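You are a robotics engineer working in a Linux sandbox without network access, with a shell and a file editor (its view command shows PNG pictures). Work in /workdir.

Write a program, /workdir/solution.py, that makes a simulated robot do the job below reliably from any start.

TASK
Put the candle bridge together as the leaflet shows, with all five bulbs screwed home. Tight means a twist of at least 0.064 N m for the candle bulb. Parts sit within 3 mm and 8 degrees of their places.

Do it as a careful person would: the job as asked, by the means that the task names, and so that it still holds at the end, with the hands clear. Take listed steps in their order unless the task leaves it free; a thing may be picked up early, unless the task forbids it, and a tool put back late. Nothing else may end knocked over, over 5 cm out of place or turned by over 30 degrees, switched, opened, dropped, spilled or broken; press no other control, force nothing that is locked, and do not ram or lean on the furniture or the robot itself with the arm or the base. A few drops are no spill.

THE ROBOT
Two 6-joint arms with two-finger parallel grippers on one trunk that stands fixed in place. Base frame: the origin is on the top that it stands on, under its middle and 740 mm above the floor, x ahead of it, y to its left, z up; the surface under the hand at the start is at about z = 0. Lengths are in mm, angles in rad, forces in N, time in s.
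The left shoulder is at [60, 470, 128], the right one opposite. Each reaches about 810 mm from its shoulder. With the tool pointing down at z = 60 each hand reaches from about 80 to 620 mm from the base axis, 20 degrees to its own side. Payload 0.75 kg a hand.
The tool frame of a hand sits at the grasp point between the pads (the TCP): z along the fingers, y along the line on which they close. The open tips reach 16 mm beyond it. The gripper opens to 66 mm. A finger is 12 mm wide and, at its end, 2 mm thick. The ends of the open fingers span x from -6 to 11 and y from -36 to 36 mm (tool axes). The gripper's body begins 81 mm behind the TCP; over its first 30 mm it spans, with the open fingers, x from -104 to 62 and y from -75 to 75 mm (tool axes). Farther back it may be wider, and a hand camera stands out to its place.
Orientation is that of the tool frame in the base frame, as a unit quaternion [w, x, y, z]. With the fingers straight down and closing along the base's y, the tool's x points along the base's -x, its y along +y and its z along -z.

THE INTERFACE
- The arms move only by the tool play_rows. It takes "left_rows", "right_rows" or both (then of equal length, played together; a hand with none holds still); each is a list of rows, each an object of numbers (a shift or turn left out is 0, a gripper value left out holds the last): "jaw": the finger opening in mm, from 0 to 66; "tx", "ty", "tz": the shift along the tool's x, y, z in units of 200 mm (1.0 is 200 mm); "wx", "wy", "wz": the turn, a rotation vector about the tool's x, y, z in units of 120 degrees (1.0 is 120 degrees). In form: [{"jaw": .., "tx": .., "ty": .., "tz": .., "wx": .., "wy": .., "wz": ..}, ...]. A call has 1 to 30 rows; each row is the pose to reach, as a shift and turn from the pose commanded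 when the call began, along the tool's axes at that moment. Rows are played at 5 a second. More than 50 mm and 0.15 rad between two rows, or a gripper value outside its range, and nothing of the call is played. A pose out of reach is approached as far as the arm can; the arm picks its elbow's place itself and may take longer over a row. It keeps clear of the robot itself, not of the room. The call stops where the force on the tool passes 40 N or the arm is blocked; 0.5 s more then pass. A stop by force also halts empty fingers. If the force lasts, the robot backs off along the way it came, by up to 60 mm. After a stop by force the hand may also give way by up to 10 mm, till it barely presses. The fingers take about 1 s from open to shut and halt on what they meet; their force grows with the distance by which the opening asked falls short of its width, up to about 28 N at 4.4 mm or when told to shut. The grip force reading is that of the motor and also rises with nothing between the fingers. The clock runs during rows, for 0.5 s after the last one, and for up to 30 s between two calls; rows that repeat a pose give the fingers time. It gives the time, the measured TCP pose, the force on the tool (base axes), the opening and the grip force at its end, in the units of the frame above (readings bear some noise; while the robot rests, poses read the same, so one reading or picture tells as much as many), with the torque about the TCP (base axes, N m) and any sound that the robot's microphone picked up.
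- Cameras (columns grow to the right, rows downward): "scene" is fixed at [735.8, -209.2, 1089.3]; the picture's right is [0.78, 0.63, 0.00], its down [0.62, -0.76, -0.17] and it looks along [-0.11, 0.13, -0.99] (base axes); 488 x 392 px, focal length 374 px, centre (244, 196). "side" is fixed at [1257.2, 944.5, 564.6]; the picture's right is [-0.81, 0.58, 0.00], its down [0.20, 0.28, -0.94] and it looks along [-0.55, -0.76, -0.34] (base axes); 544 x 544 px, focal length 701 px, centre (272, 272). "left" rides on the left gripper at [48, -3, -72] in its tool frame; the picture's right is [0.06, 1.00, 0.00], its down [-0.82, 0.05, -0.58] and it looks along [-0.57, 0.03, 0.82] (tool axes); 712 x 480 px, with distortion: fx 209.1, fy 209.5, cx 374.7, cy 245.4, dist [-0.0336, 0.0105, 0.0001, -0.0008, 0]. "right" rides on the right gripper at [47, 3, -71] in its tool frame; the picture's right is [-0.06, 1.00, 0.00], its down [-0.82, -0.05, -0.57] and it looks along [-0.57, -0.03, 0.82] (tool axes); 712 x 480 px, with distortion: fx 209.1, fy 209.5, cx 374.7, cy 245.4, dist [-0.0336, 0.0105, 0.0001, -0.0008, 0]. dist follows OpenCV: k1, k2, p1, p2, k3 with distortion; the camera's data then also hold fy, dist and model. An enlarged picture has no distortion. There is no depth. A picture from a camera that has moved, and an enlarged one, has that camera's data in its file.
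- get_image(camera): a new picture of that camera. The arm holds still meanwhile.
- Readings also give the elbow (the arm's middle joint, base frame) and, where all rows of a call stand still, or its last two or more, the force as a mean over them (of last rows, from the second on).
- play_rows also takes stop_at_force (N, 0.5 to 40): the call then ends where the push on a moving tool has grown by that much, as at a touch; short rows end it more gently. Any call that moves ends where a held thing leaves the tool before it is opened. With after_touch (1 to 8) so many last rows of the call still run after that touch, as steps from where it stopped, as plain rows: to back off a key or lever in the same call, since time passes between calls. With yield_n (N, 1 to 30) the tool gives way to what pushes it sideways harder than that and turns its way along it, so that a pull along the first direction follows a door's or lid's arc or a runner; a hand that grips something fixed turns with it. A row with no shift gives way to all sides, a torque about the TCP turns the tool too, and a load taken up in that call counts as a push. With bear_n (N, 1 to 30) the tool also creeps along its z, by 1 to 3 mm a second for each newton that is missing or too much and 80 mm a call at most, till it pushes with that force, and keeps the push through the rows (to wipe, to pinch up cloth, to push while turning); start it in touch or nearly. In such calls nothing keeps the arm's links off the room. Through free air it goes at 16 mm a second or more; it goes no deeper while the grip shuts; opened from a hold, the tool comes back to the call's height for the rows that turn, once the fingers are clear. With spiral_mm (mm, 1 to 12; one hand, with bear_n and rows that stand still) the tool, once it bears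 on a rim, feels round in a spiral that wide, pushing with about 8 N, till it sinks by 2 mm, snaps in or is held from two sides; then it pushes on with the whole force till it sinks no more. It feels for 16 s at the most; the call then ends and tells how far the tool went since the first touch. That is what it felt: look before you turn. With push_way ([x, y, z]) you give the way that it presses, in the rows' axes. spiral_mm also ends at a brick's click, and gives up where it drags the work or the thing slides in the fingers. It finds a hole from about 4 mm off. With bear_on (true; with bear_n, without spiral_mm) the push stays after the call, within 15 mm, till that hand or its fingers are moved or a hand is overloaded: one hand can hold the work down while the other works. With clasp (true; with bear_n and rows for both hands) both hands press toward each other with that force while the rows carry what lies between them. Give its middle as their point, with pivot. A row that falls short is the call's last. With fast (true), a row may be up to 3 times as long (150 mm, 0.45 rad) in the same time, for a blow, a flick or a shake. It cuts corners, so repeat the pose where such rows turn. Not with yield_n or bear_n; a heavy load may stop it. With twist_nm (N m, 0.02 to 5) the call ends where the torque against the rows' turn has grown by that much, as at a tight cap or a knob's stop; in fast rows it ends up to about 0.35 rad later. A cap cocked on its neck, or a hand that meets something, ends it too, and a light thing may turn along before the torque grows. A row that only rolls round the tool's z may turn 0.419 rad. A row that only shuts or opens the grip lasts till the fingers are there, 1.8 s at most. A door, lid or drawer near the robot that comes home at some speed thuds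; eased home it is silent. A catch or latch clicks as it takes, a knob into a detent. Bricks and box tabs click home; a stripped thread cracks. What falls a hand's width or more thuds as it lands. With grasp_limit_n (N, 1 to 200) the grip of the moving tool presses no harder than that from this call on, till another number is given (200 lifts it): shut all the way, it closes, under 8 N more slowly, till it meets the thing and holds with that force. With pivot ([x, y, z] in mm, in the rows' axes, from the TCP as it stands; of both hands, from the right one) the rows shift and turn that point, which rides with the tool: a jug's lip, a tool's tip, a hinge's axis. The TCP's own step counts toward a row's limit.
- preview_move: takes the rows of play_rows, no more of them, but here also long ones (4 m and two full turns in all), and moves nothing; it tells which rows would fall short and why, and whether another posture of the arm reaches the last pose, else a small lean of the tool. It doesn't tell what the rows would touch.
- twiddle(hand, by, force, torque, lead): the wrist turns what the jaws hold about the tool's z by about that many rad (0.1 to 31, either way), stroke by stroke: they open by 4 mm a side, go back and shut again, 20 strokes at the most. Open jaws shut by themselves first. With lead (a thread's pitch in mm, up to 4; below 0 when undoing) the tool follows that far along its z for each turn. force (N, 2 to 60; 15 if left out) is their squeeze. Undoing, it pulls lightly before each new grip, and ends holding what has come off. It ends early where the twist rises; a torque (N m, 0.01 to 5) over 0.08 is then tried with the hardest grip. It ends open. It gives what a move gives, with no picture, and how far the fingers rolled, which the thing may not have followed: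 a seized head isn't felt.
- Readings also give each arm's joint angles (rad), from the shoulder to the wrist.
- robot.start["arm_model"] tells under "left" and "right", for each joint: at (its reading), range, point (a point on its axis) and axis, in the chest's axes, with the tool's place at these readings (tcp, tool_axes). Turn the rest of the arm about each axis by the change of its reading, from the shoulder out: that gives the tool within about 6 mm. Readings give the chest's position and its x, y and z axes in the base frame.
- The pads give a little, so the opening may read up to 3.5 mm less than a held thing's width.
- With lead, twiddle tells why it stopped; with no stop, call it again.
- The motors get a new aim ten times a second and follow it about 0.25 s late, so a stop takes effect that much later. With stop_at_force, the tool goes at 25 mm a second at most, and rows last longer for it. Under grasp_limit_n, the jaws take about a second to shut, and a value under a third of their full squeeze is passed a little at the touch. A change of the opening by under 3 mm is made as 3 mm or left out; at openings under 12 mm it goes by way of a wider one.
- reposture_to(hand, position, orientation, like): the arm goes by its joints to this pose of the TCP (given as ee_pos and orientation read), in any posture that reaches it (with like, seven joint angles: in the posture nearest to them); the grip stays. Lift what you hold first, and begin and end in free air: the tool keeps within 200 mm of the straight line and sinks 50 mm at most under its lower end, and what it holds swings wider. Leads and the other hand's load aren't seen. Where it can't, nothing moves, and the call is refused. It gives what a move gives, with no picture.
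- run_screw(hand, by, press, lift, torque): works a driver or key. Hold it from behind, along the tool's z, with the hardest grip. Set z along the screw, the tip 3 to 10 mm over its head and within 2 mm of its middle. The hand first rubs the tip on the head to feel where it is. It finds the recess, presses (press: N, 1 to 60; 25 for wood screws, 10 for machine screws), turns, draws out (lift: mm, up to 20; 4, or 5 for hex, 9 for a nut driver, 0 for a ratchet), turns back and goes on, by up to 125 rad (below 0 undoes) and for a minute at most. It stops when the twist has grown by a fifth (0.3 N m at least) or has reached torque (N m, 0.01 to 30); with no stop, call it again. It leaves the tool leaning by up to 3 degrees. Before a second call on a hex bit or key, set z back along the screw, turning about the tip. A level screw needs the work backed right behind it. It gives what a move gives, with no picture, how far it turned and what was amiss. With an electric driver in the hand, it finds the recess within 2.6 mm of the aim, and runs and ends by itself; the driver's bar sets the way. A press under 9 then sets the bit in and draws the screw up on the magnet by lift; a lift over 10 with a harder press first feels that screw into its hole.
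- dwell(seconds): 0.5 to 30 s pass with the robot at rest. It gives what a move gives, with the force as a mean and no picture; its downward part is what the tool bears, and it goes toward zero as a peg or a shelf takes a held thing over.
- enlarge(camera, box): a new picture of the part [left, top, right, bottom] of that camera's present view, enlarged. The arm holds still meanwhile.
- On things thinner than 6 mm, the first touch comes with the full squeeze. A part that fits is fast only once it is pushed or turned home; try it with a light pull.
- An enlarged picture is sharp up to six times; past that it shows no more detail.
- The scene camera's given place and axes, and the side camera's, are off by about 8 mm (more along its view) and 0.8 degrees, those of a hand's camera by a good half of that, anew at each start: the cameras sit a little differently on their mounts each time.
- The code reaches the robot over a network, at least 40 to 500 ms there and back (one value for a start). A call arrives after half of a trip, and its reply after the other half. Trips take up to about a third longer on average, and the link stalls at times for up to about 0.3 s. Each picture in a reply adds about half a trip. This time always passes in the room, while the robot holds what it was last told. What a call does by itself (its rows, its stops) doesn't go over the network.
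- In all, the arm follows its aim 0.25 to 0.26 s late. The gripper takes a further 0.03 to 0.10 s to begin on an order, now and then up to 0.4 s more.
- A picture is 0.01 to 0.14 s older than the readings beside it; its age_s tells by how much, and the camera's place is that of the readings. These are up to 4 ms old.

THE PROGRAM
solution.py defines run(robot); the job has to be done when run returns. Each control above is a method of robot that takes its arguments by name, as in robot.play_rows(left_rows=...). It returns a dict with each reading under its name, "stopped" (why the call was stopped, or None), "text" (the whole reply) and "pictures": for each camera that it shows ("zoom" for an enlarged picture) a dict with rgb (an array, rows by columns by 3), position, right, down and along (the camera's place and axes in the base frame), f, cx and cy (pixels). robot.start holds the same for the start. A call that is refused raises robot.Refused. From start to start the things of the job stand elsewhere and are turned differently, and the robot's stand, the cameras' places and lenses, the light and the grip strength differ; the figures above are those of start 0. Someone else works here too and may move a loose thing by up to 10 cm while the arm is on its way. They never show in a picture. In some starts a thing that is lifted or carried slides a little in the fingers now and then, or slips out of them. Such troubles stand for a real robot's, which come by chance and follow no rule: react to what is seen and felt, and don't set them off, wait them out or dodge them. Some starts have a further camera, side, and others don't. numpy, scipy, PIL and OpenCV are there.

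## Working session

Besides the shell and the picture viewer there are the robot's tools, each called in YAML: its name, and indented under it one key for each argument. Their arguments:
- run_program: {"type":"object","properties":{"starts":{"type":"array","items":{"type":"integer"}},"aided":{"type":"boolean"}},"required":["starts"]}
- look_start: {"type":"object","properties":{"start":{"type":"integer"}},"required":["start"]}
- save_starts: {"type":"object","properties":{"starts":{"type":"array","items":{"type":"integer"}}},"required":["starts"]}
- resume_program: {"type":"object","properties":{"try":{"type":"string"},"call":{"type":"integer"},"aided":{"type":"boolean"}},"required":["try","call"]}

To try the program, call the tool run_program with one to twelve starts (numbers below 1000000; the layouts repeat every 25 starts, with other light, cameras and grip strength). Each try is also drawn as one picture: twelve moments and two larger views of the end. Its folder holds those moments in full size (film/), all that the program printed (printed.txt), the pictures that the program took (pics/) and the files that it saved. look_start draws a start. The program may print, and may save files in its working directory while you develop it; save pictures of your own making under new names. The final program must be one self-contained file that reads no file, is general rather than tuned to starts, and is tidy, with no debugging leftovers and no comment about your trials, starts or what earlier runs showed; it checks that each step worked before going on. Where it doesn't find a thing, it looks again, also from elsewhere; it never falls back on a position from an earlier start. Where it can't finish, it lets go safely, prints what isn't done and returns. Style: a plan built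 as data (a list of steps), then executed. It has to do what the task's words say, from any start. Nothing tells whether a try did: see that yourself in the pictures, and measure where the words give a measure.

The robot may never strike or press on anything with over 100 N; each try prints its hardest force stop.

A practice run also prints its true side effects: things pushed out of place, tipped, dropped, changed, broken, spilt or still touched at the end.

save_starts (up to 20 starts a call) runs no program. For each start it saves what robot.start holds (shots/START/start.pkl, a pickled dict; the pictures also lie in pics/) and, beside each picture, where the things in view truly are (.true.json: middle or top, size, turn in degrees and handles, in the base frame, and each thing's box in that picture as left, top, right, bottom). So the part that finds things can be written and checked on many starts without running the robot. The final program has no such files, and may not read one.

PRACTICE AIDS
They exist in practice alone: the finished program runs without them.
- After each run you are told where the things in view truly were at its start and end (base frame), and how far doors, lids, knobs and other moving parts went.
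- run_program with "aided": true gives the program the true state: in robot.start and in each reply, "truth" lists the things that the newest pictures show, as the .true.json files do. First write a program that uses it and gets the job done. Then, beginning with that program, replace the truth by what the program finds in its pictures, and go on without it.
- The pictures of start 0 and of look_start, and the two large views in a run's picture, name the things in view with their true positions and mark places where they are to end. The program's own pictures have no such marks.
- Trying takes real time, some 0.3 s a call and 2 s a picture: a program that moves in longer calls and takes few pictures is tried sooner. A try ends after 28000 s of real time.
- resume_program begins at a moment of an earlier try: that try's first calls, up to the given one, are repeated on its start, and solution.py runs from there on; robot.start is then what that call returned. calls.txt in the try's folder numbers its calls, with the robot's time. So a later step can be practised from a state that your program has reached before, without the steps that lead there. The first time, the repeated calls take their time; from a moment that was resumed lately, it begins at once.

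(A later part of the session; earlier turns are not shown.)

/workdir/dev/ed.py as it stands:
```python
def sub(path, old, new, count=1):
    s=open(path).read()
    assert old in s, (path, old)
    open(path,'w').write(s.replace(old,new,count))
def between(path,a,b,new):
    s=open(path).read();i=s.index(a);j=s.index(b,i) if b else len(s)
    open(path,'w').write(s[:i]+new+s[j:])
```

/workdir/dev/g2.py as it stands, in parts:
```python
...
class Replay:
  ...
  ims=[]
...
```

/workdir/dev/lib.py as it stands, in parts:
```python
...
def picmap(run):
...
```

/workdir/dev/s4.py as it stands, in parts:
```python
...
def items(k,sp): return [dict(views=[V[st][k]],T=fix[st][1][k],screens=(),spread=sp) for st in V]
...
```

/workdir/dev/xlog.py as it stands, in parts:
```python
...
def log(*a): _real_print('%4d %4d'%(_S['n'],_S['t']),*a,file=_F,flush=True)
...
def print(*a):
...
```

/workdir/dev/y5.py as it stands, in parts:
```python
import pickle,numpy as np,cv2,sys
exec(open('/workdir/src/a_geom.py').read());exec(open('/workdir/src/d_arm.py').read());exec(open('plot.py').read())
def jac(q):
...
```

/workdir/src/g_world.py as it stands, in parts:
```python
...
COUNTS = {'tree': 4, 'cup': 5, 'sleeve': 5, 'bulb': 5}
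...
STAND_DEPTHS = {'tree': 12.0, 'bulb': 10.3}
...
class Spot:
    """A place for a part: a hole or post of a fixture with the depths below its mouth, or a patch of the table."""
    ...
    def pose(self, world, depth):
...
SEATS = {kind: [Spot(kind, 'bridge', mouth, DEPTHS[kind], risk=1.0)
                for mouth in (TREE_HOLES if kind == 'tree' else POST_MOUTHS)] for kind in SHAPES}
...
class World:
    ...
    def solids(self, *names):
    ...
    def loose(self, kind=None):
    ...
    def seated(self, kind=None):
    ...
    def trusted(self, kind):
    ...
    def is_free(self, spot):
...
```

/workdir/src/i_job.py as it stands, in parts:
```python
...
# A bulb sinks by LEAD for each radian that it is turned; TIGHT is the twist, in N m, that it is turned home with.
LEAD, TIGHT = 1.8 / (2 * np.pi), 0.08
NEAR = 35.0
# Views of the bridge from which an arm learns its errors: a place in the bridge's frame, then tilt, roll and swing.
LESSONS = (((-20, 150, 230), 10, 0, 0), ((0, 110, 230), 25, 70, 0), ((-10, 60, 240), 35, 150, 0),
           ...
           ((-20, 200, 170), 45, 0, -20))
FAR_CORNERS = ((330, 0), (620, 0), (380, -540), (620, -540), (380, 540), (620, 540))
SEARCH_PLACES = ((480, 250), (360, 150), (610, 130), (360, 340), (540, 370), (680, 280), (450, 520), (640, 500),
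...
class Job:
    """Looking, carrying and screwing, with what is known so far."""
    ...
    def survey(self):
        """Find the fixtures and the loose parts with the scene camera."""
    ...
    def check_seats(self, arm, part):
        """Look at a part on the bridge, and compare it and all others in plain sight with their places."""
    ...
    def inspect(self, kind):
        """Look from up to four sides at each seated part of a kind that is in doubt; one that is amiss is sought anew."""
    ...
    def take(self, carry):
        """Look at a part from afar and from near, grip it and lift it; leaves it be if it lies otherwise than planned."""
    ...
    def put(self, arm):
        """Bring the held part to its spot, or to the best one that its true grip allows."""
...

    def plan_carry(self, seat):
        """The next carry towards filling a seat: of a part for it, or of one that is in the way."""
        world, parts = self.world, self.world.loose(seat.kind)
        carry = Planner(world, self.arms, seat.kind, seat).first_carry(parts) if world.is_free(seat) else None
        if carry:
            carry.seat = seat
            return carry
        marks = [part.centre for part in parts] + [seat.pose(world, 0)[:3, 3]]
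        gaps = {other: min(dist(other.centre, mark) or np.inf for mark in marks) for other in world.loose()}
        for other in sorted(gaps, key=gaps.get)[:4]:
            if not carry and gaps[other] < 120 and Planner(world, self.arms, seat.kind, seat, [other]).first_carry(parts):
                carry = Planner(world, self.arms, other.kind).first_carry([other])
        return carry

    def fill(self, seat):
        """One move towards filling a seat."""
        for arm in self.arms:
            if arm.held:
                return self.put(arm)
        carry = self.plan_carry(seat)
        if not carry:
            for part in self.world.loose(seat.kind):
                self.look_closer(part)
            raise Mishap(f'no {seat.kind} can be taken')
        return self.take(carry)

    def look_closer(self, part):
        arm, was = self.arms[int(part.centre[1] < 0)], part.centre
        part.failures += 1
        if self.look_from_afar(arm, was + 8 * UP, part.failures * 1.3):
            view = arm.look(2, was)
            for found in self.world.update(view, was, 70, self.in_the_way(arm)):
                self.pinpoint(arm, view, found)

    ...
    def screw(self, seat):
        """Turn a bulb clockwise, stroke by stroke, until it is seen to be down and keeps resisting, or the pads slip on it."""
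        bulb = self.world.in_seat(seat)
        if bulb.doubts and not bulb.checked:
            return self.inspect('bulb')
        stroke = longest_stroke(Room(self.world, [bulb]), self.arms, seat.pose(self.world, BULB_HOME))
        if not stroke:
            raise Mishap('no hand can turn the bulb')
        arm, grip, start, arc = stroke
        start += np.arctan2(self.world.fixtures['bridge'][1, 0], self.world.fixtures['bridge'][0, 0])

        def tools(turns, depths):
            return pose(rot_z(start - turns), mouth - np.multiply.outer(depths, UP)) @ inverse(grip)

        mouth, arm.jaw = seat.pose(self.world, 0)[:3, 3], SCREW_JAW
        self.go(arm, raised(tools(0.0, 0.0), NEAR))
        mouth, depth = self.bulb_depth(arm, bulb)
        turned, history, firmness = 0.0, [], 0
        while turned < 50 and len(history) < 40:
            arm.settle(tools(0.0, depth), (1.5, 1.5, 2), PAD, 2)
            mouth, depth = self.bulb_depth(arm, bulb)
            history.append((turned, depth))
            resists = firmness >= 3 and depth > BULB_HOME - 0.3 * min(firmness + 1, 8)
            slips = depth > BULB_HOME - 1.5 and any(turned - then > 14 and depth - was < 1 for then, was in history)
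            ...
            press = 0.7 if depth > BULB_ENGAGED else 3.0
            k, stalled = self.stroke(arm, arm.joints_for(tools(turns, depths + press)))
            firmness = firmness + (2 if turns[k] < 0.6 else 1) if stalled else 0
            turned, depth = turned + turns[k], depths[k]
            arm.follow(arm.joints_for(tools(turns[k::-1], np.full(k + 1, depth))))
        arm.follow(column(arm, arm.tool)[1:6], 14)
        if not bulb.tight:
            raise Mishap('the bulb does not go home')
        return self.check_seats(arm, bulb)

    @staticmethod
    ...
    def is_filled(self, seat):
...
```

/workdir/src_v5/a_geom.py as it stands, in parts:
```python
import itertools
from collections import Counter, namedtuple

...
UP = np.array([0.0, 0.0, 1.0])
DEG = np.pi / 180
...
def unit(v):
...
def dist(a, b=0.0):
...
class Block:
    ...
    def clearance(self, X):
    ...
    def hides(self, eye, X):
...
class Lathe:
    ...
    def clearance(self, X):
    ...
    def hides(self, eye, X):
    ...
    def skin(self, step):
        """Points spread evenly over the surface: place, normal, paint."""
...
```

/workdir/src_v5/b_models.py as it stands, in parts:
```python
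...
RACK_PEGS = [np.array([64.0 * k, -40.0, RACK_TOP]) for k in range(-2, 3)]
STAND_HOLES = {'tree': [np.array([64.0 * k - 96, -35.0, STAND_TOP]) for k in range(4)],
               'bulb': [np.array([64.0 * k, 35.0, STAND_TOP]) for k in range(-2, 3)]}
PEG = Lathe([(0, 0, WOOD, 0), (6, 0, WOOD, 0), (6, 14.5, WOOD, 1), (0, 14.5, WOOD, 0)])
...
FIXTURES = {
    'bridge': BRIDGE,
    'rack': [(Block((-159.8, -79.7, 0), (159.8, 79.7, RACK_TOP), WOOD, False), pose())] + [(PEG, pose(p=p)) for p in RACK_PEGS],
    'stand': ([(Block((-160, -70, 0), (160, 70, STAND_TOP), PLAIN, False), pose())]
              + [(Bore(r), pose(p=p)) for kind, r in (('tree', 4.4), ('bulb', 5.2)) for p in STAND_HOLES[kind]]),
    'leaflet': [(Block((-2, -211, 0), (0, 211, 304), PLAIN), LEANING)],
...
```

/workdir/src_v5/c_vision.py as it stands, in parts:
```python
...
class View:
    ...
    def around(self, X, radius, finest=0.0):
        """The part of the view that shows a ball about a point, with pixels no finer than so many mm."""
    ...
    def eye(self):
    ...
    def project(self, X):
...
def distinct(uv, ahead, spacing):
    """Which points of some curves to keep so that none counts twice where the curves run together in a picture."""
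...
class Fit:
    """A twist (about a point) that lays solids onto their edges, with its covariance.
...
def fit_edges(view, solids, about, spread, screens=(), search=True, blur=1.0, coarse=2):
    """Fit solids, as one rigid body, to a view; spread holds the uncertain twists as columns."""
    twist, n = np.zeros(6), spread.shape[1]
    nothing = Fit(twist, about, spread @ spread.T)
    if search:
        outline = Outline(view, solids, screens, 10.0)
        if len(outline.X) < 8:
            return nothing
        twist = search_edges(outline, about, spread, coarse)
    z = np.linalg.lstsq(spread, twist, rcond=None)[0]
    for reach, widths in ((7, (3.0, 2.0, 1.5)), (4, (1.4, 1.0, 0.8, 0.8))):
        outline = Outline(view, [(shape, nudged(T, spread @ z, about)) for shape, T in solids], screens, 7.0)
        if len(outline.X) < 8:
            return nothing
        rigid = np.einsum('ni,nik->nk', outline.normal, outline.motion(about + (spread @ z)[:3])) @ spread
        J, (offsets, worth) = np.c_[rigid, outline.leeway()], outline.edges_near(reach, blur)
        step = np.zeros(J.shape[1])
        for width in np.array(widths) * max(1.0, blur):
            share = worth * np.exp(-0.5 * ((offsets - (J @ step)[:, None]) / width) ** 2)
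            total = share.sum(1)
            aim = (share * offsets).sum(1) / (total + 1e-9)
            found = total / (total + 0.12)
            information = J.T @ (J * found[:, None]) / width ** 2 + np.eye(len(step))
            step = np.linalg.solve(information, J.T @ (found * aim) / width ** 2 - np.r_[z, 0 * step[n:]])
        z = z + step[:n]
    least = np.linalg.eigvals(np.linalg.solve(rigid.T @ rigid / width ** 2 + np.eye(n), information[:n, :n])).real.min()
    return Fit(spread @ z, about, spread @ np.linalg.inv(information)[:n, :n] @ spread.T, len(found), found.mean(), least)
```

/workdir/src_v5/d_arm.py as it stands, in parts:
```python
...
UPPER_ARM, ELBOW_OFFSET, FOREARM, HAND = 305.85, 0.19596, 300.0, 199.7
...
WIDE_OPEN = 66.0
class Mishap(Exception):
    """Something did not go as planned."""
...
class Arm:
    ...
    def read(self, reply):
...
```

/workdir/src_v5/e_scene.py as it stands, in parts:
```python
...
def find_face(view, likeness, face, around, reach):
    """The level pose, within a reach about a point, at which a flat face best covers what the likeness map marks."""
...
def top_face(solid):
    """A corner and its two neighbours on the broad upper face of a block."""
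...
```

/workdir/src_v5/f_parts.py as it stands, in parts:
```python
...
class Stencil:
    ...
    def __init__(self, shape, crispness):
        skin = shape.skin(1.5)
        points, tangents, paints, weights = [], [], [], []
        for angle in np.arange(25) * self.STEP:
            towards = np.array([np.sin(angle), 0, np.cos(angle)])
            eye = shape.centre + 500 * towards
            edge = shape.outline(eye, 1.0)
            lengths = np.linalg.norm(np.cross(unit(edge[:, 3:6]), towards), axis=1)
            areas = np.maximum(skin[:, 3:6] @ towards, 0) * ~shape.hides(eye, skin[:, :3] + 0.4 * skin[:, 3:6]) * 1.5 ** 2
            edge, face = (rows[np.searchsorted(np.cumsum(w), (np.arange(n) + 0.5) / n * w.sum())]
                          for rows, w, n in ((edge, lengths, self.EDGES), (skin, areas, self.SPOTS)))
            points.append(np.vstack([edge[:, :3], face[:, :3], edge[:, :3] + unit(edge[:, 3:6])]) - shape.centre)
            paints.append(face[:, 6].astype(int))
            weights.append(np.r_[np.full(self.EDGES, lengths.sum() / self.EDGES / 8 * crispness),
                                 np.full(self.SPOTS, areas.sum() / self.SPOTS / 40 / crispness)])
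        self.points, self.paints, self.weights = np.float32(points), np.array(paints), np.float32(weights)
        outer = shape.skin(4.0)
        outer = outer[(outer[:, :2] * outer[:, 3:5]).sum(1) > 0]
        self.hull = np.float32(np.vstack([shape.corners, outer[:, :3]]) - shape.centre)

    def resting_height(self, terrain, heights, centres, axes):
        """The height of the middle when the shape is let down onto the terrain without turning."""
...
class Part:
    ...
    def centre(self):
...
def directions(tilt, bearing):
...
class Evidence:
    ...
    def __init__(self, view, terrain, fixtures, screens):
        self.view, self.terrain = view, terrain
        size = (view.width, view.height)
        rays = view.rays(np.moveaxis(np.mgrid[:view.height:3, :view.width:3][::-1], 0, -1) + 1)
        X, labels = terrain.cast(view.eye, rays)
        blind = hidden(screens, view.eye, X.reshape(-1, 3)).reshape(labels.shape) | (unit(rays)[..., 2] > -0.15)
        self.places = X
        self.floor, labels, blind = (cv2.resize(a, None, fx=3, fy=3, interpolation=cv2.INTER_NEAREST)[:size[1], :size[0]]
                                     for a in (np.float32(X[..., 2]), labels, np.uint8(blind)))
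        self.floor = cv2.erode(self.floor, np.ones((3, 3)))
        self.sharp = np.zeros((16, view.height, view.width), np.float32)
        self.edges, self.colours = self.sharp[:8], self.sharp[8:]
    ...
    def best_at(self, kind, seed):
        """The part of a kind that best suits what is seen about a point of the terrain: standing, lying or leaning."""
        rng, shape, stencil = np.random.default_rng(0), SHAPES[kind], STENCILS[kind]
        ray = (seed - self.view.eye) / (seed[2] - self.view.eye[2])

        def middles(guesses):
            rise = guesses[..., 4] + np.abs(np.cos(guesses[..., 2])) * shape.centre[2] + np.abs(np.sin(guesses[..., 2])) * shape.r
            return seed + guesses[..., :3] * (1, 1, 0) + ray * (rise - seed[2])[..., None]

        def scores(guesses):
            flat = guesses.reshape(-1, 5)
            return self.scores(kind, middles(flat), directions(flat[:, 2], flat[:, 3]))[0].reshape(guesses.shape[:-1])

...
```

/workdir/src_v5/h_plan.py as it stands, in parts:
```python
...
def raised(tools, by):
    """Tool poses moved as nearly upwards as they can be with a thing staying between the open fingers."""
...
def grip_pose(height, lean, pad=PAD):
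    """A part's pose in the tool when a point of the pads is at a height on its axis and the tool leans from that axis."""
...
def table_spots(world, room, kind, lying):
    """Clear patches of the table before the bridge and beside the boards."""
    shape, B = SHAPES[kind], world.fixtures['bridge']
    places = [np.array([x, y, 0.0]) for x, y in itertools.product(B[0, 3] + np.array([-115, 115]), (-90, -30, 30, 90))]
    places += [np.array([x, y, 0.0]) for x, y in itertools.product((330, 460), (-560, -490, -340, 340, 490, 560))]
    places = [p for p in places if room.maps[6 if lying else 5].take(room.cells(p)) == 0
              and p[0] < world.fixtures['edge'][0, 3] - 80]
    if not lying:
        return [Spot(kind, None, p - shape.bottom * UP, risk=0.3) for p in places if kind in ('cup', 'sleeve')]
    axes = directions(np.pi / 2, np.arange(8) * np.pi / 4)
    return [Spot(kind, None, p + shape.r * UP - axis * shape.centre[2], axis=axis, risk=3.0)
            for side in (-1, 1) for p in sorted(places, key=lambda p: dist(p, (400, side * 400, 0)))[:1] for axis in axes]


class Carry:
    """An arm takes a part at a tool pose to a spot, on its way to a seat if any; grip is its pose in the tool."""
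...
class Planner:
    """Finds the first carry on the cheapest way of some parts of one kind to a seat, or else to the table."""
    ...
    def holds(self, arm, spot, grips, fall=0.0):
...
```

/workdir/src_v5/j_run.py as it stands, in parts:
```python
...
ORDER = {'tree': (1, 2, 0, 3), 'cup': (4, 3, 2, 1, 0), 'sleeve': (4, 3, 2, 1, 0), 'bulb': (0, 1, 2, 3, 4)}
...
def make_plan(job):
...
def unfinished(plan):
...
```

```bash
cd /workdir/dev; cat > lint.py <<'E'
import ast,glob,re,collections
files=sorted(glob.glob('/workdir/src/*.py'));s=''.join(open(f).read() for f in files);t=ast.parse(s)
loads=collections.Counter()
for n in ast.walk(t):
    if isinstance(n,ast.Name) and isinstance(n.ctx,ast.Load): loads[n.id]+=1
    if isinstance(n,ast.Attribute) and isinstance(n.ctx,ast.Load): loads[n.attr]+=1
for n in ast.walk(t):
    if isinstance(n,(ast.FunctionDef,ast.ClassDef)) and not loads[n.name] and not n.name.startswith('__'): print('unused def',n.name)
    if isinstance(n,ast.Attribute) and isinstance(n.ctx,ast.Store) and not loads[n.attr]: print('unused attr',n.attr,n.lineno)
    if isinstance(n,ast.Name) and isinstance(n.ctx,ast.Store) and not loads[n.id] and n.id!='_': print('unused name',n.id,n.lineno)
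    if isinstance(n,ast.FunctionDef):
        used={m.id for m in ast.walk(n) if isinstance(m,ast.Name) and isinstance(m.ctx,ast.Load)}
        for a in n.args.args:
            if a.arg not in used and a.arg!='self': print('unused arg',n.name,a.arg)
        for m in ast.walk(n):
            if isinstance(m,ast.Name) and isinstance(m.ctx,ast.Store) and m.id not in used and m.id!='_': print('unused local',n.name,m.id)
for f in files:
    for k,l in enumerate(open(f),1):
        if len(l)>121: print(f[-11:],k,len(l)-1,l.rstrip())
E
python3 lint.py
```

```text
unused arg hides eye
unused arg outline eye
unused local __init__ tangents
unused name tangents 1084
b_models.py 28 128     'rack': [(Block((-159.8, -79.7, 0), (159.8, 79.7, RACK_TOP), WOOD, False), pose())] + [(PEG, pose(p=p)) for p in RACK_PEGS],
c_vision.py 168 121                 edge = edge[distinct(view.project(edge[:, :3]), view.project(edge[:, :3] + unit(edge[:, 3:6])), spacing)]
c_vision.py 172 123         self.view, self.X, self.paint, self.number, self.slack = view, rows[:, :3], rows[:, 9].astype(int), *rows[:, 10:].T
c_vision.py 290 122     return Fit(spread @ z, about, spread @ np.linalg.inv(information)[:n, :n] @ spread.T, len(found), found.mean(), least)
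rc/d_arm.py 40 121     bend = np.arccos(np.clip((x * x + y * y + z * z - UPPER_ARM ** 2 - FOREARM ** 2) / (2 * UPPER_ARM * FOREARM), -1, 1))
/e_scene.py 39 121     guesses = np.array(list(itertools.product(*(np.arange(-r, r + 1e-6, s) for r, s in zip((*reach, 30 * DEG), steps)))))
/e_scene.py 85 121     boards = [find_face(small, warm * (1 - red), top_face(FIXTURES['stand'][0]), T[:2, 3] + (40, side * 340), (150, 130))
/f_parts.py 81 122             areas = np.maximum(skin[:, 3:6] @ towards, 0) * ~shape.hides(eye, skin[:, :3] + 0.4 * skin[:, 3:6]) * 1.5 ** 2
/f_parts.py 144 122     return np.stack(np.broadcast_arrays(np.sin(tilt) * np.cos(bearing), np.sin(tilt) * np.sin(bearing), np.cos(tilt)), -1)
/f_parts.py 163 121         self.floor, labels, blind = (cv2.resize(a, None, fx=3, fy=3, interpolation=cv2.INTER_NEAREST)[:size[1], :size[0]]
/f_parts.py 180 121             self.colours[paint] = np.clip(np.log((density + 1e-5).take(bins) / (usual + (0.2 * rival + 4e-5).take(bins)))
/f_parts.py 261 130             rise = guesses[..., 4] + np.abs(np.cos(guesses[..., 2])) * shape.centre[2] + np.abs(np.sin(guesses[..., 2])) * shape.r
/f_parts.py 277 121         for among, count, free in ((tilts == 0, 1, (0, 0)), (tilts == np.pi, 1, (0, 0)), (tilts == np.pi / 2, 2, (0, 1)),
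/f_parts.py 293 121         rests = [stencil.resting_height(self.terrain, self.terrain.least, centres, directions(tilts + k * 0.1, bearings))
/g_world.py 28 127 STAND_SPOTS = [Spot(kind, 'stand', mouth, (depth,) * 3) for kind, depth in STAND_DEPTHS.items() for mouth in STAND_HOLES[kind]]
/g_world.py 36 123     Phantoms were not there on a closer look, snags are grips that failed, visited are spots that a part was brought to."""
/g_world.py 67 125         return any(other.spot.mouth[1] == part.spot.mouth[1] and other.centre[2] > part.centre[2] for other in self.seated())
/g_world.py 93 126             return [old for old in self.loose() if old.kind == part.kind and dist(old.centre, part.centre) < 1.6 * old.shape.r
/g_world.py 113 122             ranked = sorted(self.trusted(kind), key=lambda part: 9 * bool(part.spot) + part.share + 0.1 * (part in found))
/g_world.py 132 128         """With a view of the whole table: forget doubted parts that are not needed, and doubt seated ones that are not seen."""
c/h_plan.py 10 126         finger += [(x, outer, z) for x in np.linspace(left, right, 3 if z > 0 else 4)] + [(left, inner, z), (right, inner, z)]
c/h_plan.py 15 124     body += [(x, y, z) for x, z in ((-114, -118), (-105, -96), (-84, -105), (-62, -114), (-48, -105)) for y in (-23, 0, 23)]
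c/h_plan.py 134 122     """A part's pose in the tool when a point of the pads is at a height on its axis and the tool leans from that axis."""
c/h_plan.py 165 128             for height in heights for lean in range(-150, 180, 10) for x in (4.5, 4.5 - 3 * np.sign(lean * np.cos(lean * DEG)))]
c/h_plan.py 196 122         jaw, tight = np.minimum(widths + 2 * spare, WIDE_OPEN), np.where((cost < np.inf) & (cramped > risk), risk, np.inf)
c/h_plan.py 239 122             for side in (-1, 1) for p in sorted(places, key=lambda p: dist(p, (400, side * 400, 0)))[:1] for axis in axes]
c/h_plan.py 246 124         self.cost, self.arm, self.part, self.tool, self.jaw, self.width, self.spot = cost, arm, part, tool, jaw, width, spot
c/h_plan.py 299 122                 choices.append(Carry(total[s, g], arm, part, T, holds.tools[g], holds.jaws[g], grips.widths[g], spots[s]))
c/h_plan.py 353 127 SCREW_GRIPS = np.array([grip_pose(18, 0, np.array([3, 0, 11]))] + [grip_pose(18.5, lean) for lean in (15, 25, 35, 45, 55, 65)])
rc/i_job.py 147 122         parts = [part.solid for part in self.world.parts if clearance(self.world.solids('bridge')[:1], part.centre) < 160]
rc/i_job.py 198 121         fit = fit_edges(view.around(centre, shape.radius + 12, 0.15), [(shape, T)], centre, spread, screens, search, 1.2)
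rc/i_job.py 203 122         others = [other.solid for other in self.world.parts if other is not part and dist(other.centre, part.centre) < 90]
rc/i_job.py 252 122         """Look from up to four sides at each seated part of a kind that is in doubt; one that is amiss is sought anew."""
rc/i_job.py 306 122         """Look at a part from afar and from near, grip it and lift it; leaves it be if it lies otherwise than planned."""
rc/i_job.py 359 121         spot = min(table_spots(self.world, room, carry.part.kind, True), key=lambda spot: dist(spot.mouth, arm.shoulder))
rc/i_job.py 439 122             if not carry and gaps[other] < 120 and Planner(world, self.arms, seat.kind, seat, [other]).first_carry(parts):
rc/i_job.py 482 127         """Turn a bulb clockwise, stroke by stroke, until it is seen to be down and keeps resisting, or the pads slip on it."""
rc/i_job.py 550 125         return self.is_filled(seat) or any(arm.held for arm in self.arms) or bool(self.world and self.world.loose(seat.kind))
```

```bash
cd /workdir/src; cat > /tmp/e2.py <<'E'
exec(open('/workdir/dev/ed.py').read())
sub('a_geom.py',"import itertools\n",'''"""Puts the candle bridge together in the leaflet's order: trees, drip cups, sleeves, and bulbs screwed home.

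The scene camera finds the things roughly. Each arm learns the errors of its readings from views of the bridge, and
its own camera then guides every grip and every fitting. The plan at the end of this file is a list of steps, each
with a test of whether it is done; the first step that is not done is the one that is worked on.
"""
import itertools
''')
sub('b_models.py',"False), pose())] + [(PEG, pose(p=p)) for p in RACK_PEGS],","False), pose())]\n             + [(PEG, pose(p=p)) for p in RACK_PEGS]),")
sub('b_models.py',"'rack': [(Block","'rack': ([(Block")
sub('c_vision.py',"""                edge = edge[distinct(view.project(edge[:, :3]), view.project(edge[:, :3] + unit(edge[:, 3:6])), spacing)]
""","""                ahead = edge[:, :3] + unit(edge[:, 3:6])
                edge = edge[distinct(view.project(edge[:, :3]), view.project(ahead), spacing)]
""")
sub('c_vision.py',"""        self.view, self.X, self.paint, self.number, self.slack = view, rows[:, :3], rows[:, 9].astype(int), *rows[:, 10:].T
""","""        self.view, self.X, self.paint = view, rows[:, :3], rows[:, 9].astype(int)
        self.number, self.slack = rows[:, 10:].T
""")
sub('c_vision.py',"""    return Fit(spread @ z, about, spread @ np.linalg.inv(information)[:n, :n] @ spread.T, len(found), found.mean(), least)
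""","""    cov = spread @ np.linalg.inv(information)[:n, :n] @ spread.T
    return Fit(spread @ z, about, cov, len(found), found.mean(), least)
""")
sub('c_vision.py',"""    least = np.linalg.eigvals(np.linalg.solve(rigid.T @ rigid / width ** 2 + np.eye(n), information[:n, :n])).real.min()
""","""    utmost = rigid.T @ rigid / width ** 2 + np.eye(n)
    least = np.linalg.eigvals(np.linalg.solve(utmost, information[:n, :n])).real.min()
""")
sub('d_arm.py',"""    bend = np.arccos(np.clip((x * x + y * y + z * z - UPPER_ARM ** 2 - FOREARM ** 2) / (2 * UPPER_ARM * FOREARM), -1, 1))
""","""    cosine = (x * x + y * y + z * z - UPPER_ARM ** 2 - FOREARM ** 2) / (2 * UPPER_ARM * FOREARM)
    bend = np.arccos(np.clip(cosine, -1, 1))
""")
sub('e_scene.py',"""    guesses = np.array(list(itertools.product(*(np.arange(-r, r + 1e-6, s) for r, s in zip((*reach, 30 * DEG), steps)))))
""","""    ranges = [np.arange(-r, r + 1e-6, s) for r, s in zip((*reach, 30 * DEG), steps)]
    guesses = np.array(list(itertools.product(*ranges)))
""")
sub('e_scene.py',"""    boards = [find_face(small, warm * (1 - red), top_face(FIXTURES['stand'][0]), T[:2, 3] + (40, side * 340), (150, 130))
              for side in (-1, 1)]
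""","""    face = top_face(FIXTURES['stand'][0])
    boards = [find_face(small, warm * (1 - red), face, T[:2, 3] + (40, side * 340), (150, 130)) for side in (-1, 1)]
""")
sub('f_parts.py',"points, tangents, paints, weights = [], [], [], []","points, paints, weights = [], [], []")
sub('f_parts.py',"""            areas = np.maximum(skin[:, 3:6] @ towards, 0) * ~shape.hides(eye, skin[:, :3] + 0.4 * skin[:, 3:6]) * 1.5 ** 2
""","""            in_sight = ~shape.hides(eye, skin[:, :3] + 0.4 * skin[:, 3:6])
            areas = np.maximum(skin[:, 3:6] @ towards, 0) * in_sight * 1.5 ** 2
""")
sub('f_parts.py',"""    return np.stack(np.broadcast_arrays(np.sin(tilt) * np.cos(bearing), np.sin(tilt) * np.sin(bearing), np.cos(tilt)), -1)
""","""    out = np.sin(tilt)
    return np.stack(np.broadcast_arrays(out * np.cos(bearing), out * np.sin(bearing), np.cos(tilt)), -1)
""")
sub('f_parts.py',"""        size = (view.width, view.height)
        rays""","""        rays""")
sub('f_parts.py',"""        self.floor, labels, blind = (cv2.resize(a, None, fx=3, fy=3, interpolation=cv2.INTER_NEAREST)[:size[1], :size[0]]
""","""        self.floor, labels, blind = (a.repeat(3, 0).repeat(3, 1)[:view.height, :view.width]
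""")
sub('f_parts.py',"""            self.colours[paint] = np.clip(np.log((density + 1e-5).take(bins) / (usual + (0.2 * rival + 4e-5).take(bins)))
                                          / 2.5, -0.7, 1)
""","""            odds = (density + 1e-5).take(bins) / (usual + (0.2 * rival + 4e-5).take(bins))
            self.colours[paint] = np.clip(np.log(odds) / 2.5, -0.7, 1)
""")
sub('f_parts.py',"""            rise = guesses[..., 4] + np.abs(np.cos(guesses[..., 2])) * shape.centre[2] + np.abs(np.sin(guesses[..., 2])) * shape.r
""","""            tilt, level = guesses[..., 2], guesses[..., 4]
            rise = level + np.abs(np.cos(tilt)) * shape.centre[2] + np.abs(np.sin(tilt)) * shape.r
""")
sub('f_parts.py',"""        for among, count, free in ((tilts == 0, 1, (0, 0)), (tilts == np.pi, 1, (0, 0)), (tilts == np.pi / 2, 2, (0, 1)),
                                   (np.sin(tilts) > 0.01, 4, (1, 1))):
""","""        for among, count, free in ((tilts == 0, 1, (0, 0)), (tilts == np.pi, 1, (0, 0)),
                                   (tilts == np.pi / 2, 2, (0, 1)), (np.sin(tilts) > 0.01, 4, (1, 1))):
""")
sub('f_parts.py',"""        rests = [stencil.resting_height(self.terrain, self.terrain.least, centres, directions(tilts + k * 0.1, bearings))
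                 for k in range(-2, 3)]
""","""        rests = [stencil.resting_height(self.terrain, self.terrain.least, centres, directions(tilts + more, bearings))
                 for more in (-0.2, -0.1, 0, 0.1, 0.2)]
""")
sub('f_parts.py','''        """The part of a kind that best suits what is seen about a point of the terrain: standing, lying or leaning."""
''','''        """The part of a kind that best suits what is seen about a point of the terrain: standing, lying or leaning.

        A guess is a shift in x and y, a tilt, a bearing and the level that the part rests on."""
''')
sub('g_world.py',"""STAND_SPOTS = [Spot(kind, 'stand', mouth, (depth,) * 3) for kind, depth in STAND_DEPTHS.items() for mouth in STAND_HOLES[kind]]
""","""STAND_SPOTS = [Spot(kind, 'stand', mouth, (depth,) * 3)
               for kind, depth in STAND_DEPTHS.items() for mouth in STAND_HOLES[kind]]
# On its way from one arm to the other, a tree may wait in an empty socket, where it can lean.
""")
sub('g_world.py',"Phantoms were not there on a closer look, snags are grips that failed, visited are spots that a part was brought to.",
"Phantoms were not there on a closer look, snags are grips that failed, and parts were brought to visited spots.")
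sub('g_world.py',"""        return any(other.spot.mouth[1] == part.spot.mouth[1] and other.centre[2] > part.centre[2] for other in self.seated())
""","""        return any(other.spot.mouth[1] == part.spot.mouth[1] and other.centre[2] > part.centre[2]
                   for other in self.seated())
""")
sub('g_world.py',"""            return [old for old in self.loose() if old.kind == part.kind and dist(old.centre, part.centre) < 1.6 * old.shape.r
                    or old in shown and clearance([part.solid], old.centre) < old.shape.r - 1]
""","""            return [old for old in self.loose()
                    if (old.kind == part.kind and dist(old.centre, part.centre) < 1.6 * old.shape.r)
                    or (old in shown and clearance([part.solid], old.centre) < old.shape.r - 1)]
""")
sub('g_world.py',"""            ranked = sorted(self.trusted(kind), key=lambda part: 9 * bool(part.spot) + part.share + 0.1 * (part in found))
""","""            ranked = sorted(self.trusted(kind), key=lambda part: (bool(part.spot), part.share + 0.1 * (part in found)))
""")
sub('g_world.py',"With a view of the whole table: forget doubted parts that are not needed, and doubt seated ones that are not seen.",
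"With a view of the whole table: forget doubted parts that are not needed; doubt seated ones not seen.")
sub('h_plan.py',"""        finger += [(x, outer, z) for x in np.linspace(left, right, 3 if z > 0 else 4)] + [(left, inner, z), (right, inner, z)]
""","""        finger += [(x, outer, z) for x in np.linspace(left, right, 3 if z > 0 else 4)]
        finger += [(left, inner, z), (right, inner, z)]
""")
sub('h_plan.py',"(-48, -105)) for y in (-23, 0, 23)]","(-48, -105))\n             for y in (-23, 0, 23)]")
sub('h_plan.py',"A part's pose in the tool when a point of the pads is at a height on its axis and the tool leans from that axis.",
"A part's pose in the tool when a point of the pads is at a height on its axis and the tool leans from it.")
sub('h_plan.py',"for lean in range(-150, 180, 10) for x in","for lean in range(-150, 180, 10)\n            for x in")
sub('h_plan.py',"""        jaw, tight = np.minimum(widths + 2 * spare, WIDE_OPEN), np.where((cost < np.inf) & (cramped > risk), risk, np.inf)
""","""        jaw = np.minimum(widths + 2 * spare, WIDE_OPEN)
        tight = np.where((cost < np.inf) & (cramped > risk), risk, np.inf)
""")
sub('h_plan.py',"""    return [Spot(kind, None, p + shape.r * UP - axis * shape.centre[2], axis=axis, risk=3.0)
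            for side in (-1, 1) for p in sorted(places, key=lambda p: dist(p, (400, side * 400, 0)))[:1] for axis in axes]
""","""    nearest = [min(places, key=lambda p: dist(p, (400, side * 400, 0))) for side in (-1, 1) if places]
    return [Spot(kind, None, p + shape.r * UP - axis * shape.centre[2], axis=axis, risk=3.0)
            for p in nearest for axis in axes]
""")
sub('h_plan.py',"""        self.cost, self.arm, self.part, self.tool, self.jaw, self.width, self.spot = cost, arm, part, tool, jaw, width, spot
""","""        self.cost, self.arm, self.part, self.spot = cost, arm, part, spot
        self.tool, self.jaw, self.width = tool, jaw, width
""")
sub('h_plan.py',"""                choices.append(Carry(total[s, g], arm, part, T, holds.tools[g], holds.jaws[g], grips.widths[g], spots[s]))
""","""                hold = holds.tools[g], holds.jaws[g], grips.widths[g]
                choices.append(Carry(total[s, g], arm, part, T, *hold, spots[s]))
""")
sub('h_plan.py',"np.array([3, 0, 11]))] + [grip_pose(18.5, lean)","np.array([3, 0, 11]))]\n                       + [grip_pose(18.5, lean)")
sub('i_job.py',"""        parts = [part.solid for part in self.world.parts if clearance(self.world.solids('bridge')[:1], part.centre) < 160]
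""","""        base = self.world.solids('bridge')[:1]
        parts = [part.solid for part in self.world.parts if clearance(base, part.centre) < 160]
""")
sub('i_job.py',"""        fit = fit_edges(view.around(centre, shape.radius + 12, 0.15), [(shape, T)], centre, spread, screens, search, 1.2)
""","""        close = view.around(centre, shape.radius + 12, 0.15)
        fit = fit_edges(close, [(shape, T)], centre, spread, screens, search, 1.2)
""")
sub('i_job.py',"""for other in self.world.parts if other is not part and dist(other.centre, part.centre) < 90]""","""for other in self.world.parts if 0 < dist(other.centre, part.centre) < 90]""")
sub('i_job.py',"Look from up to four sides at each seated part of a kind that is in doubt; one that is amiss is sought anew.","Look from up to four sides at each doubtful seated part of a kind; one that is amiss is sought anew.")
sub('i_job.py',"Look at a part from afar and from near, grip it and lift it; leaves it be if it lies otherwise than planned.","Look at a part from afar and from near, grip it and lift it, unless it lies otherwise than planned.")
sub('i_job.py',"""        spot = min(table_spots(self.world, room, carry.part.kind, True), key=lambda spot: dist(spot.mouth, arm.shoulder))
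""","""        spots = table_spots(self.world, room, carry.part.kind, True)
        spot = min(spots, key=lambda spot: dist(spot.mouth, arm.shoulder))
""")
between('i_job.py',"    def plan_carry(self, seat):","    def look_closer(self, part):",'''    def plan_carry(self, seat):
        """The next carry towards filling a seat: of a part for it, or of one that is in the way."""
        world, parts = self.world, self.world.loose(seat.kind)

        def first_carry(*without):
            return Planner(world, self.arms, seat.kind, seat, without).first_carry(parts)

        carry = first_carry() if world.is_free(seat) else None
        if carry:
            carry.seat = seat
            return carry
        marks = [part.centre for part in parts] + [seat.pose(world, 0)[:3, 3]]
        gaps = {other: min(dist(other.centre, mark) or np.inf for mark in marks) for other in world.loose()}
        for other in sorted(gaps, key=gaps.get)[:4]:
            if not carry and gaps[other] < 120 and first_carry(other):
                carry = Planner(world, self.arms, other.kind).first_carry([other])
        return carry

    def fill(self, seat):
        """One move towards filling a seat: put down what a hand holds, or else take a part."""
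        laden = [arm for arm in self.arms if arm.held]
        if laden:
            self.put(laden[0])
        elif carry := self.plan_carry(seat):
            self.take(carry)
        else:
            for part in self.world.loose(seat.kind):
                self.look_closer(part)
            raise Mishap(f'no {seat.kind} can be taken')

''')
sub('i_job.py',"Turn a bulb clockwise, stroke by stroke, until it is seen to be down and keeps resisting, or the pads slip on it.","Turn a bulb clockwise, stroke by stroke, until it is seen to be down and keeps resisting, or the pads slip.")
sub('i_job.py',"""        return self.is_filled(seat) or any(arm.held for arm in self.arms) or bool(self.world and self.world.loose(seat.kind))
""","""        laden = any(arm.held for arm in self.arms)
        return self.is_filled(seat) or laden or bool(self.world and self.world.loose(seat.kind))
""")
sub('i_job.py',"            return self.inspect('bulb')\n","            self.inspect('bulb')\n            return\n")
sub('i_job.py',"        return self.check_seats(arm, bulb)\n","        self.check_seats(arm, bulb)\n")
sub('i_job.py',"""LEAD, TIGHT = 1.8 / (2 * np.pi), 0.08
NEAR = 35.0
""","""LEAD, TIGHT = 1.8 / (2 * np.pi), 0.08
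""")
sub('i_job.py',"raised(tools(0.0, 0.0), NEAR)","raised(tools(0.0, 0.0), 35)")
sub('i_job.py',"FAR_CORNERS = (","# Where on the table the scene camera, and then the hands' cameras, look for parts that are not on the boards.\nFAR_CORNERS = (")
E
python3 /tmp/e2.py; cd ../dev; python3 lint.py; python3 build.py xlog.py; grep -n "NEAR" ../src/*; python3 g3.py 032_start113
```

```text
unused arg hides eye
unused arg outline eye
rc/i_job.py 489 121         """Turn a bulb clockwise, stroke by stroke, until it is seen to be down and keeps resisting, or the pads slip."""
2612 lines
../src/c_vision.py:209:            strip = strip + cv2.remap(self.view.blurred(blur), at.astype(np.float32), None, cv2.INTER_LINEAR,
../src/e_scene.py:35:        seen = cv2.remap(blurred, uv, None, cv2.INTER_LINEAR, borderValue=0.5)
../src/e_scene.py:89:                                  .astype(np.float32), None, cv2.INTER_LINEAR)) for B in boards]
../src/e_scene.py:102:    light = cv2.remap(view.blurred(0.6).mean(-1), view.project(X).astype(np.float32), None, cv2.INTER_LINEAR)
start113 3 0.0s [] [0, 0, 0, 0]
start113 534 0.0s [] [0, 0, 0, 0]
start113 1450 0.0s [] [0, 0, 0, 0]
```

```bash
cd /workdir/src; python3 - <<'E'
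exec(open('/workdir/dev/ed.py').read())
sub('i_job.py',"Turn a bulb clockwise, stroke by stroke, until it is seen to be down and keeps resisting, or the pads slip.","Turn a bulb clockwise in strokes until it is seen to be down and keeps resisting, or the pads slip.")
E
cd ../dev; cat > v1.py <<'E'
from lib import *
from g2 import Replay
for run in sys.argv[1:]:
    d='../runs/'+run;P=picmap(run);ns=[int(l.split()[0]) for l in open(d+'/calls.txt') if 'get_image' in l]
    r=Replay(P,ns[0]);r.start=pickle.load(open('../shots/%d/start.pkl'%(int(run.split('start')[1])%25),'rb'))
    job=Job(r);job.parked=set(job.arms);job.survey()
    print(run,[len(job.world.loose(k)) for k in COUNTS],job.world.fixtures['bridge'][:2,3])
    for k in ORDER:
        c=job.plan_carry(SEATS[k][ORDER[k][0]]);print('  ',k,c and (c.arm.side,round(c.cost,1),c.part.centre))
    print(len(unfinished(make_plan(job))))
E
python3 v1.py 033_start220 033_start116; W=200 ./L 033_start220 15 15; python3 build.py xlog.py
```

```text
033_start220 [4, 5, 5, 5] [442.69   9.36]
   tree ('left', np.float64(5.1), array([481.79, 244.71,  18.44]))
   cup ('right', np.float64(4.7), array([ 562.4 , -290.46,   17.8 ]))
   sleeve ('right', np.float64(3.9), array([ 471.02, -362.25,   42.  ]))
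   bulb ('left', np.float64(3.1), array([591.99, 460.06,   9.2 ]))
30
033_start116 [4, 5, 5, 5] [485.03 -21.99]
   tree ('left', np.float64(7.7), array([589.44, 214.76,  23.15]))
   cup ('right', np.float64(5.2), array([ 579.1 , -317.16,   17.8 ]))
   sleeve ('right', np.float64(2.9), array([ 663.77, -409.19,   42.  ]))
   bulb ('left', np.float64(5.7), array([519.77, 344.58,  37.75]))
30
2612 lines
```

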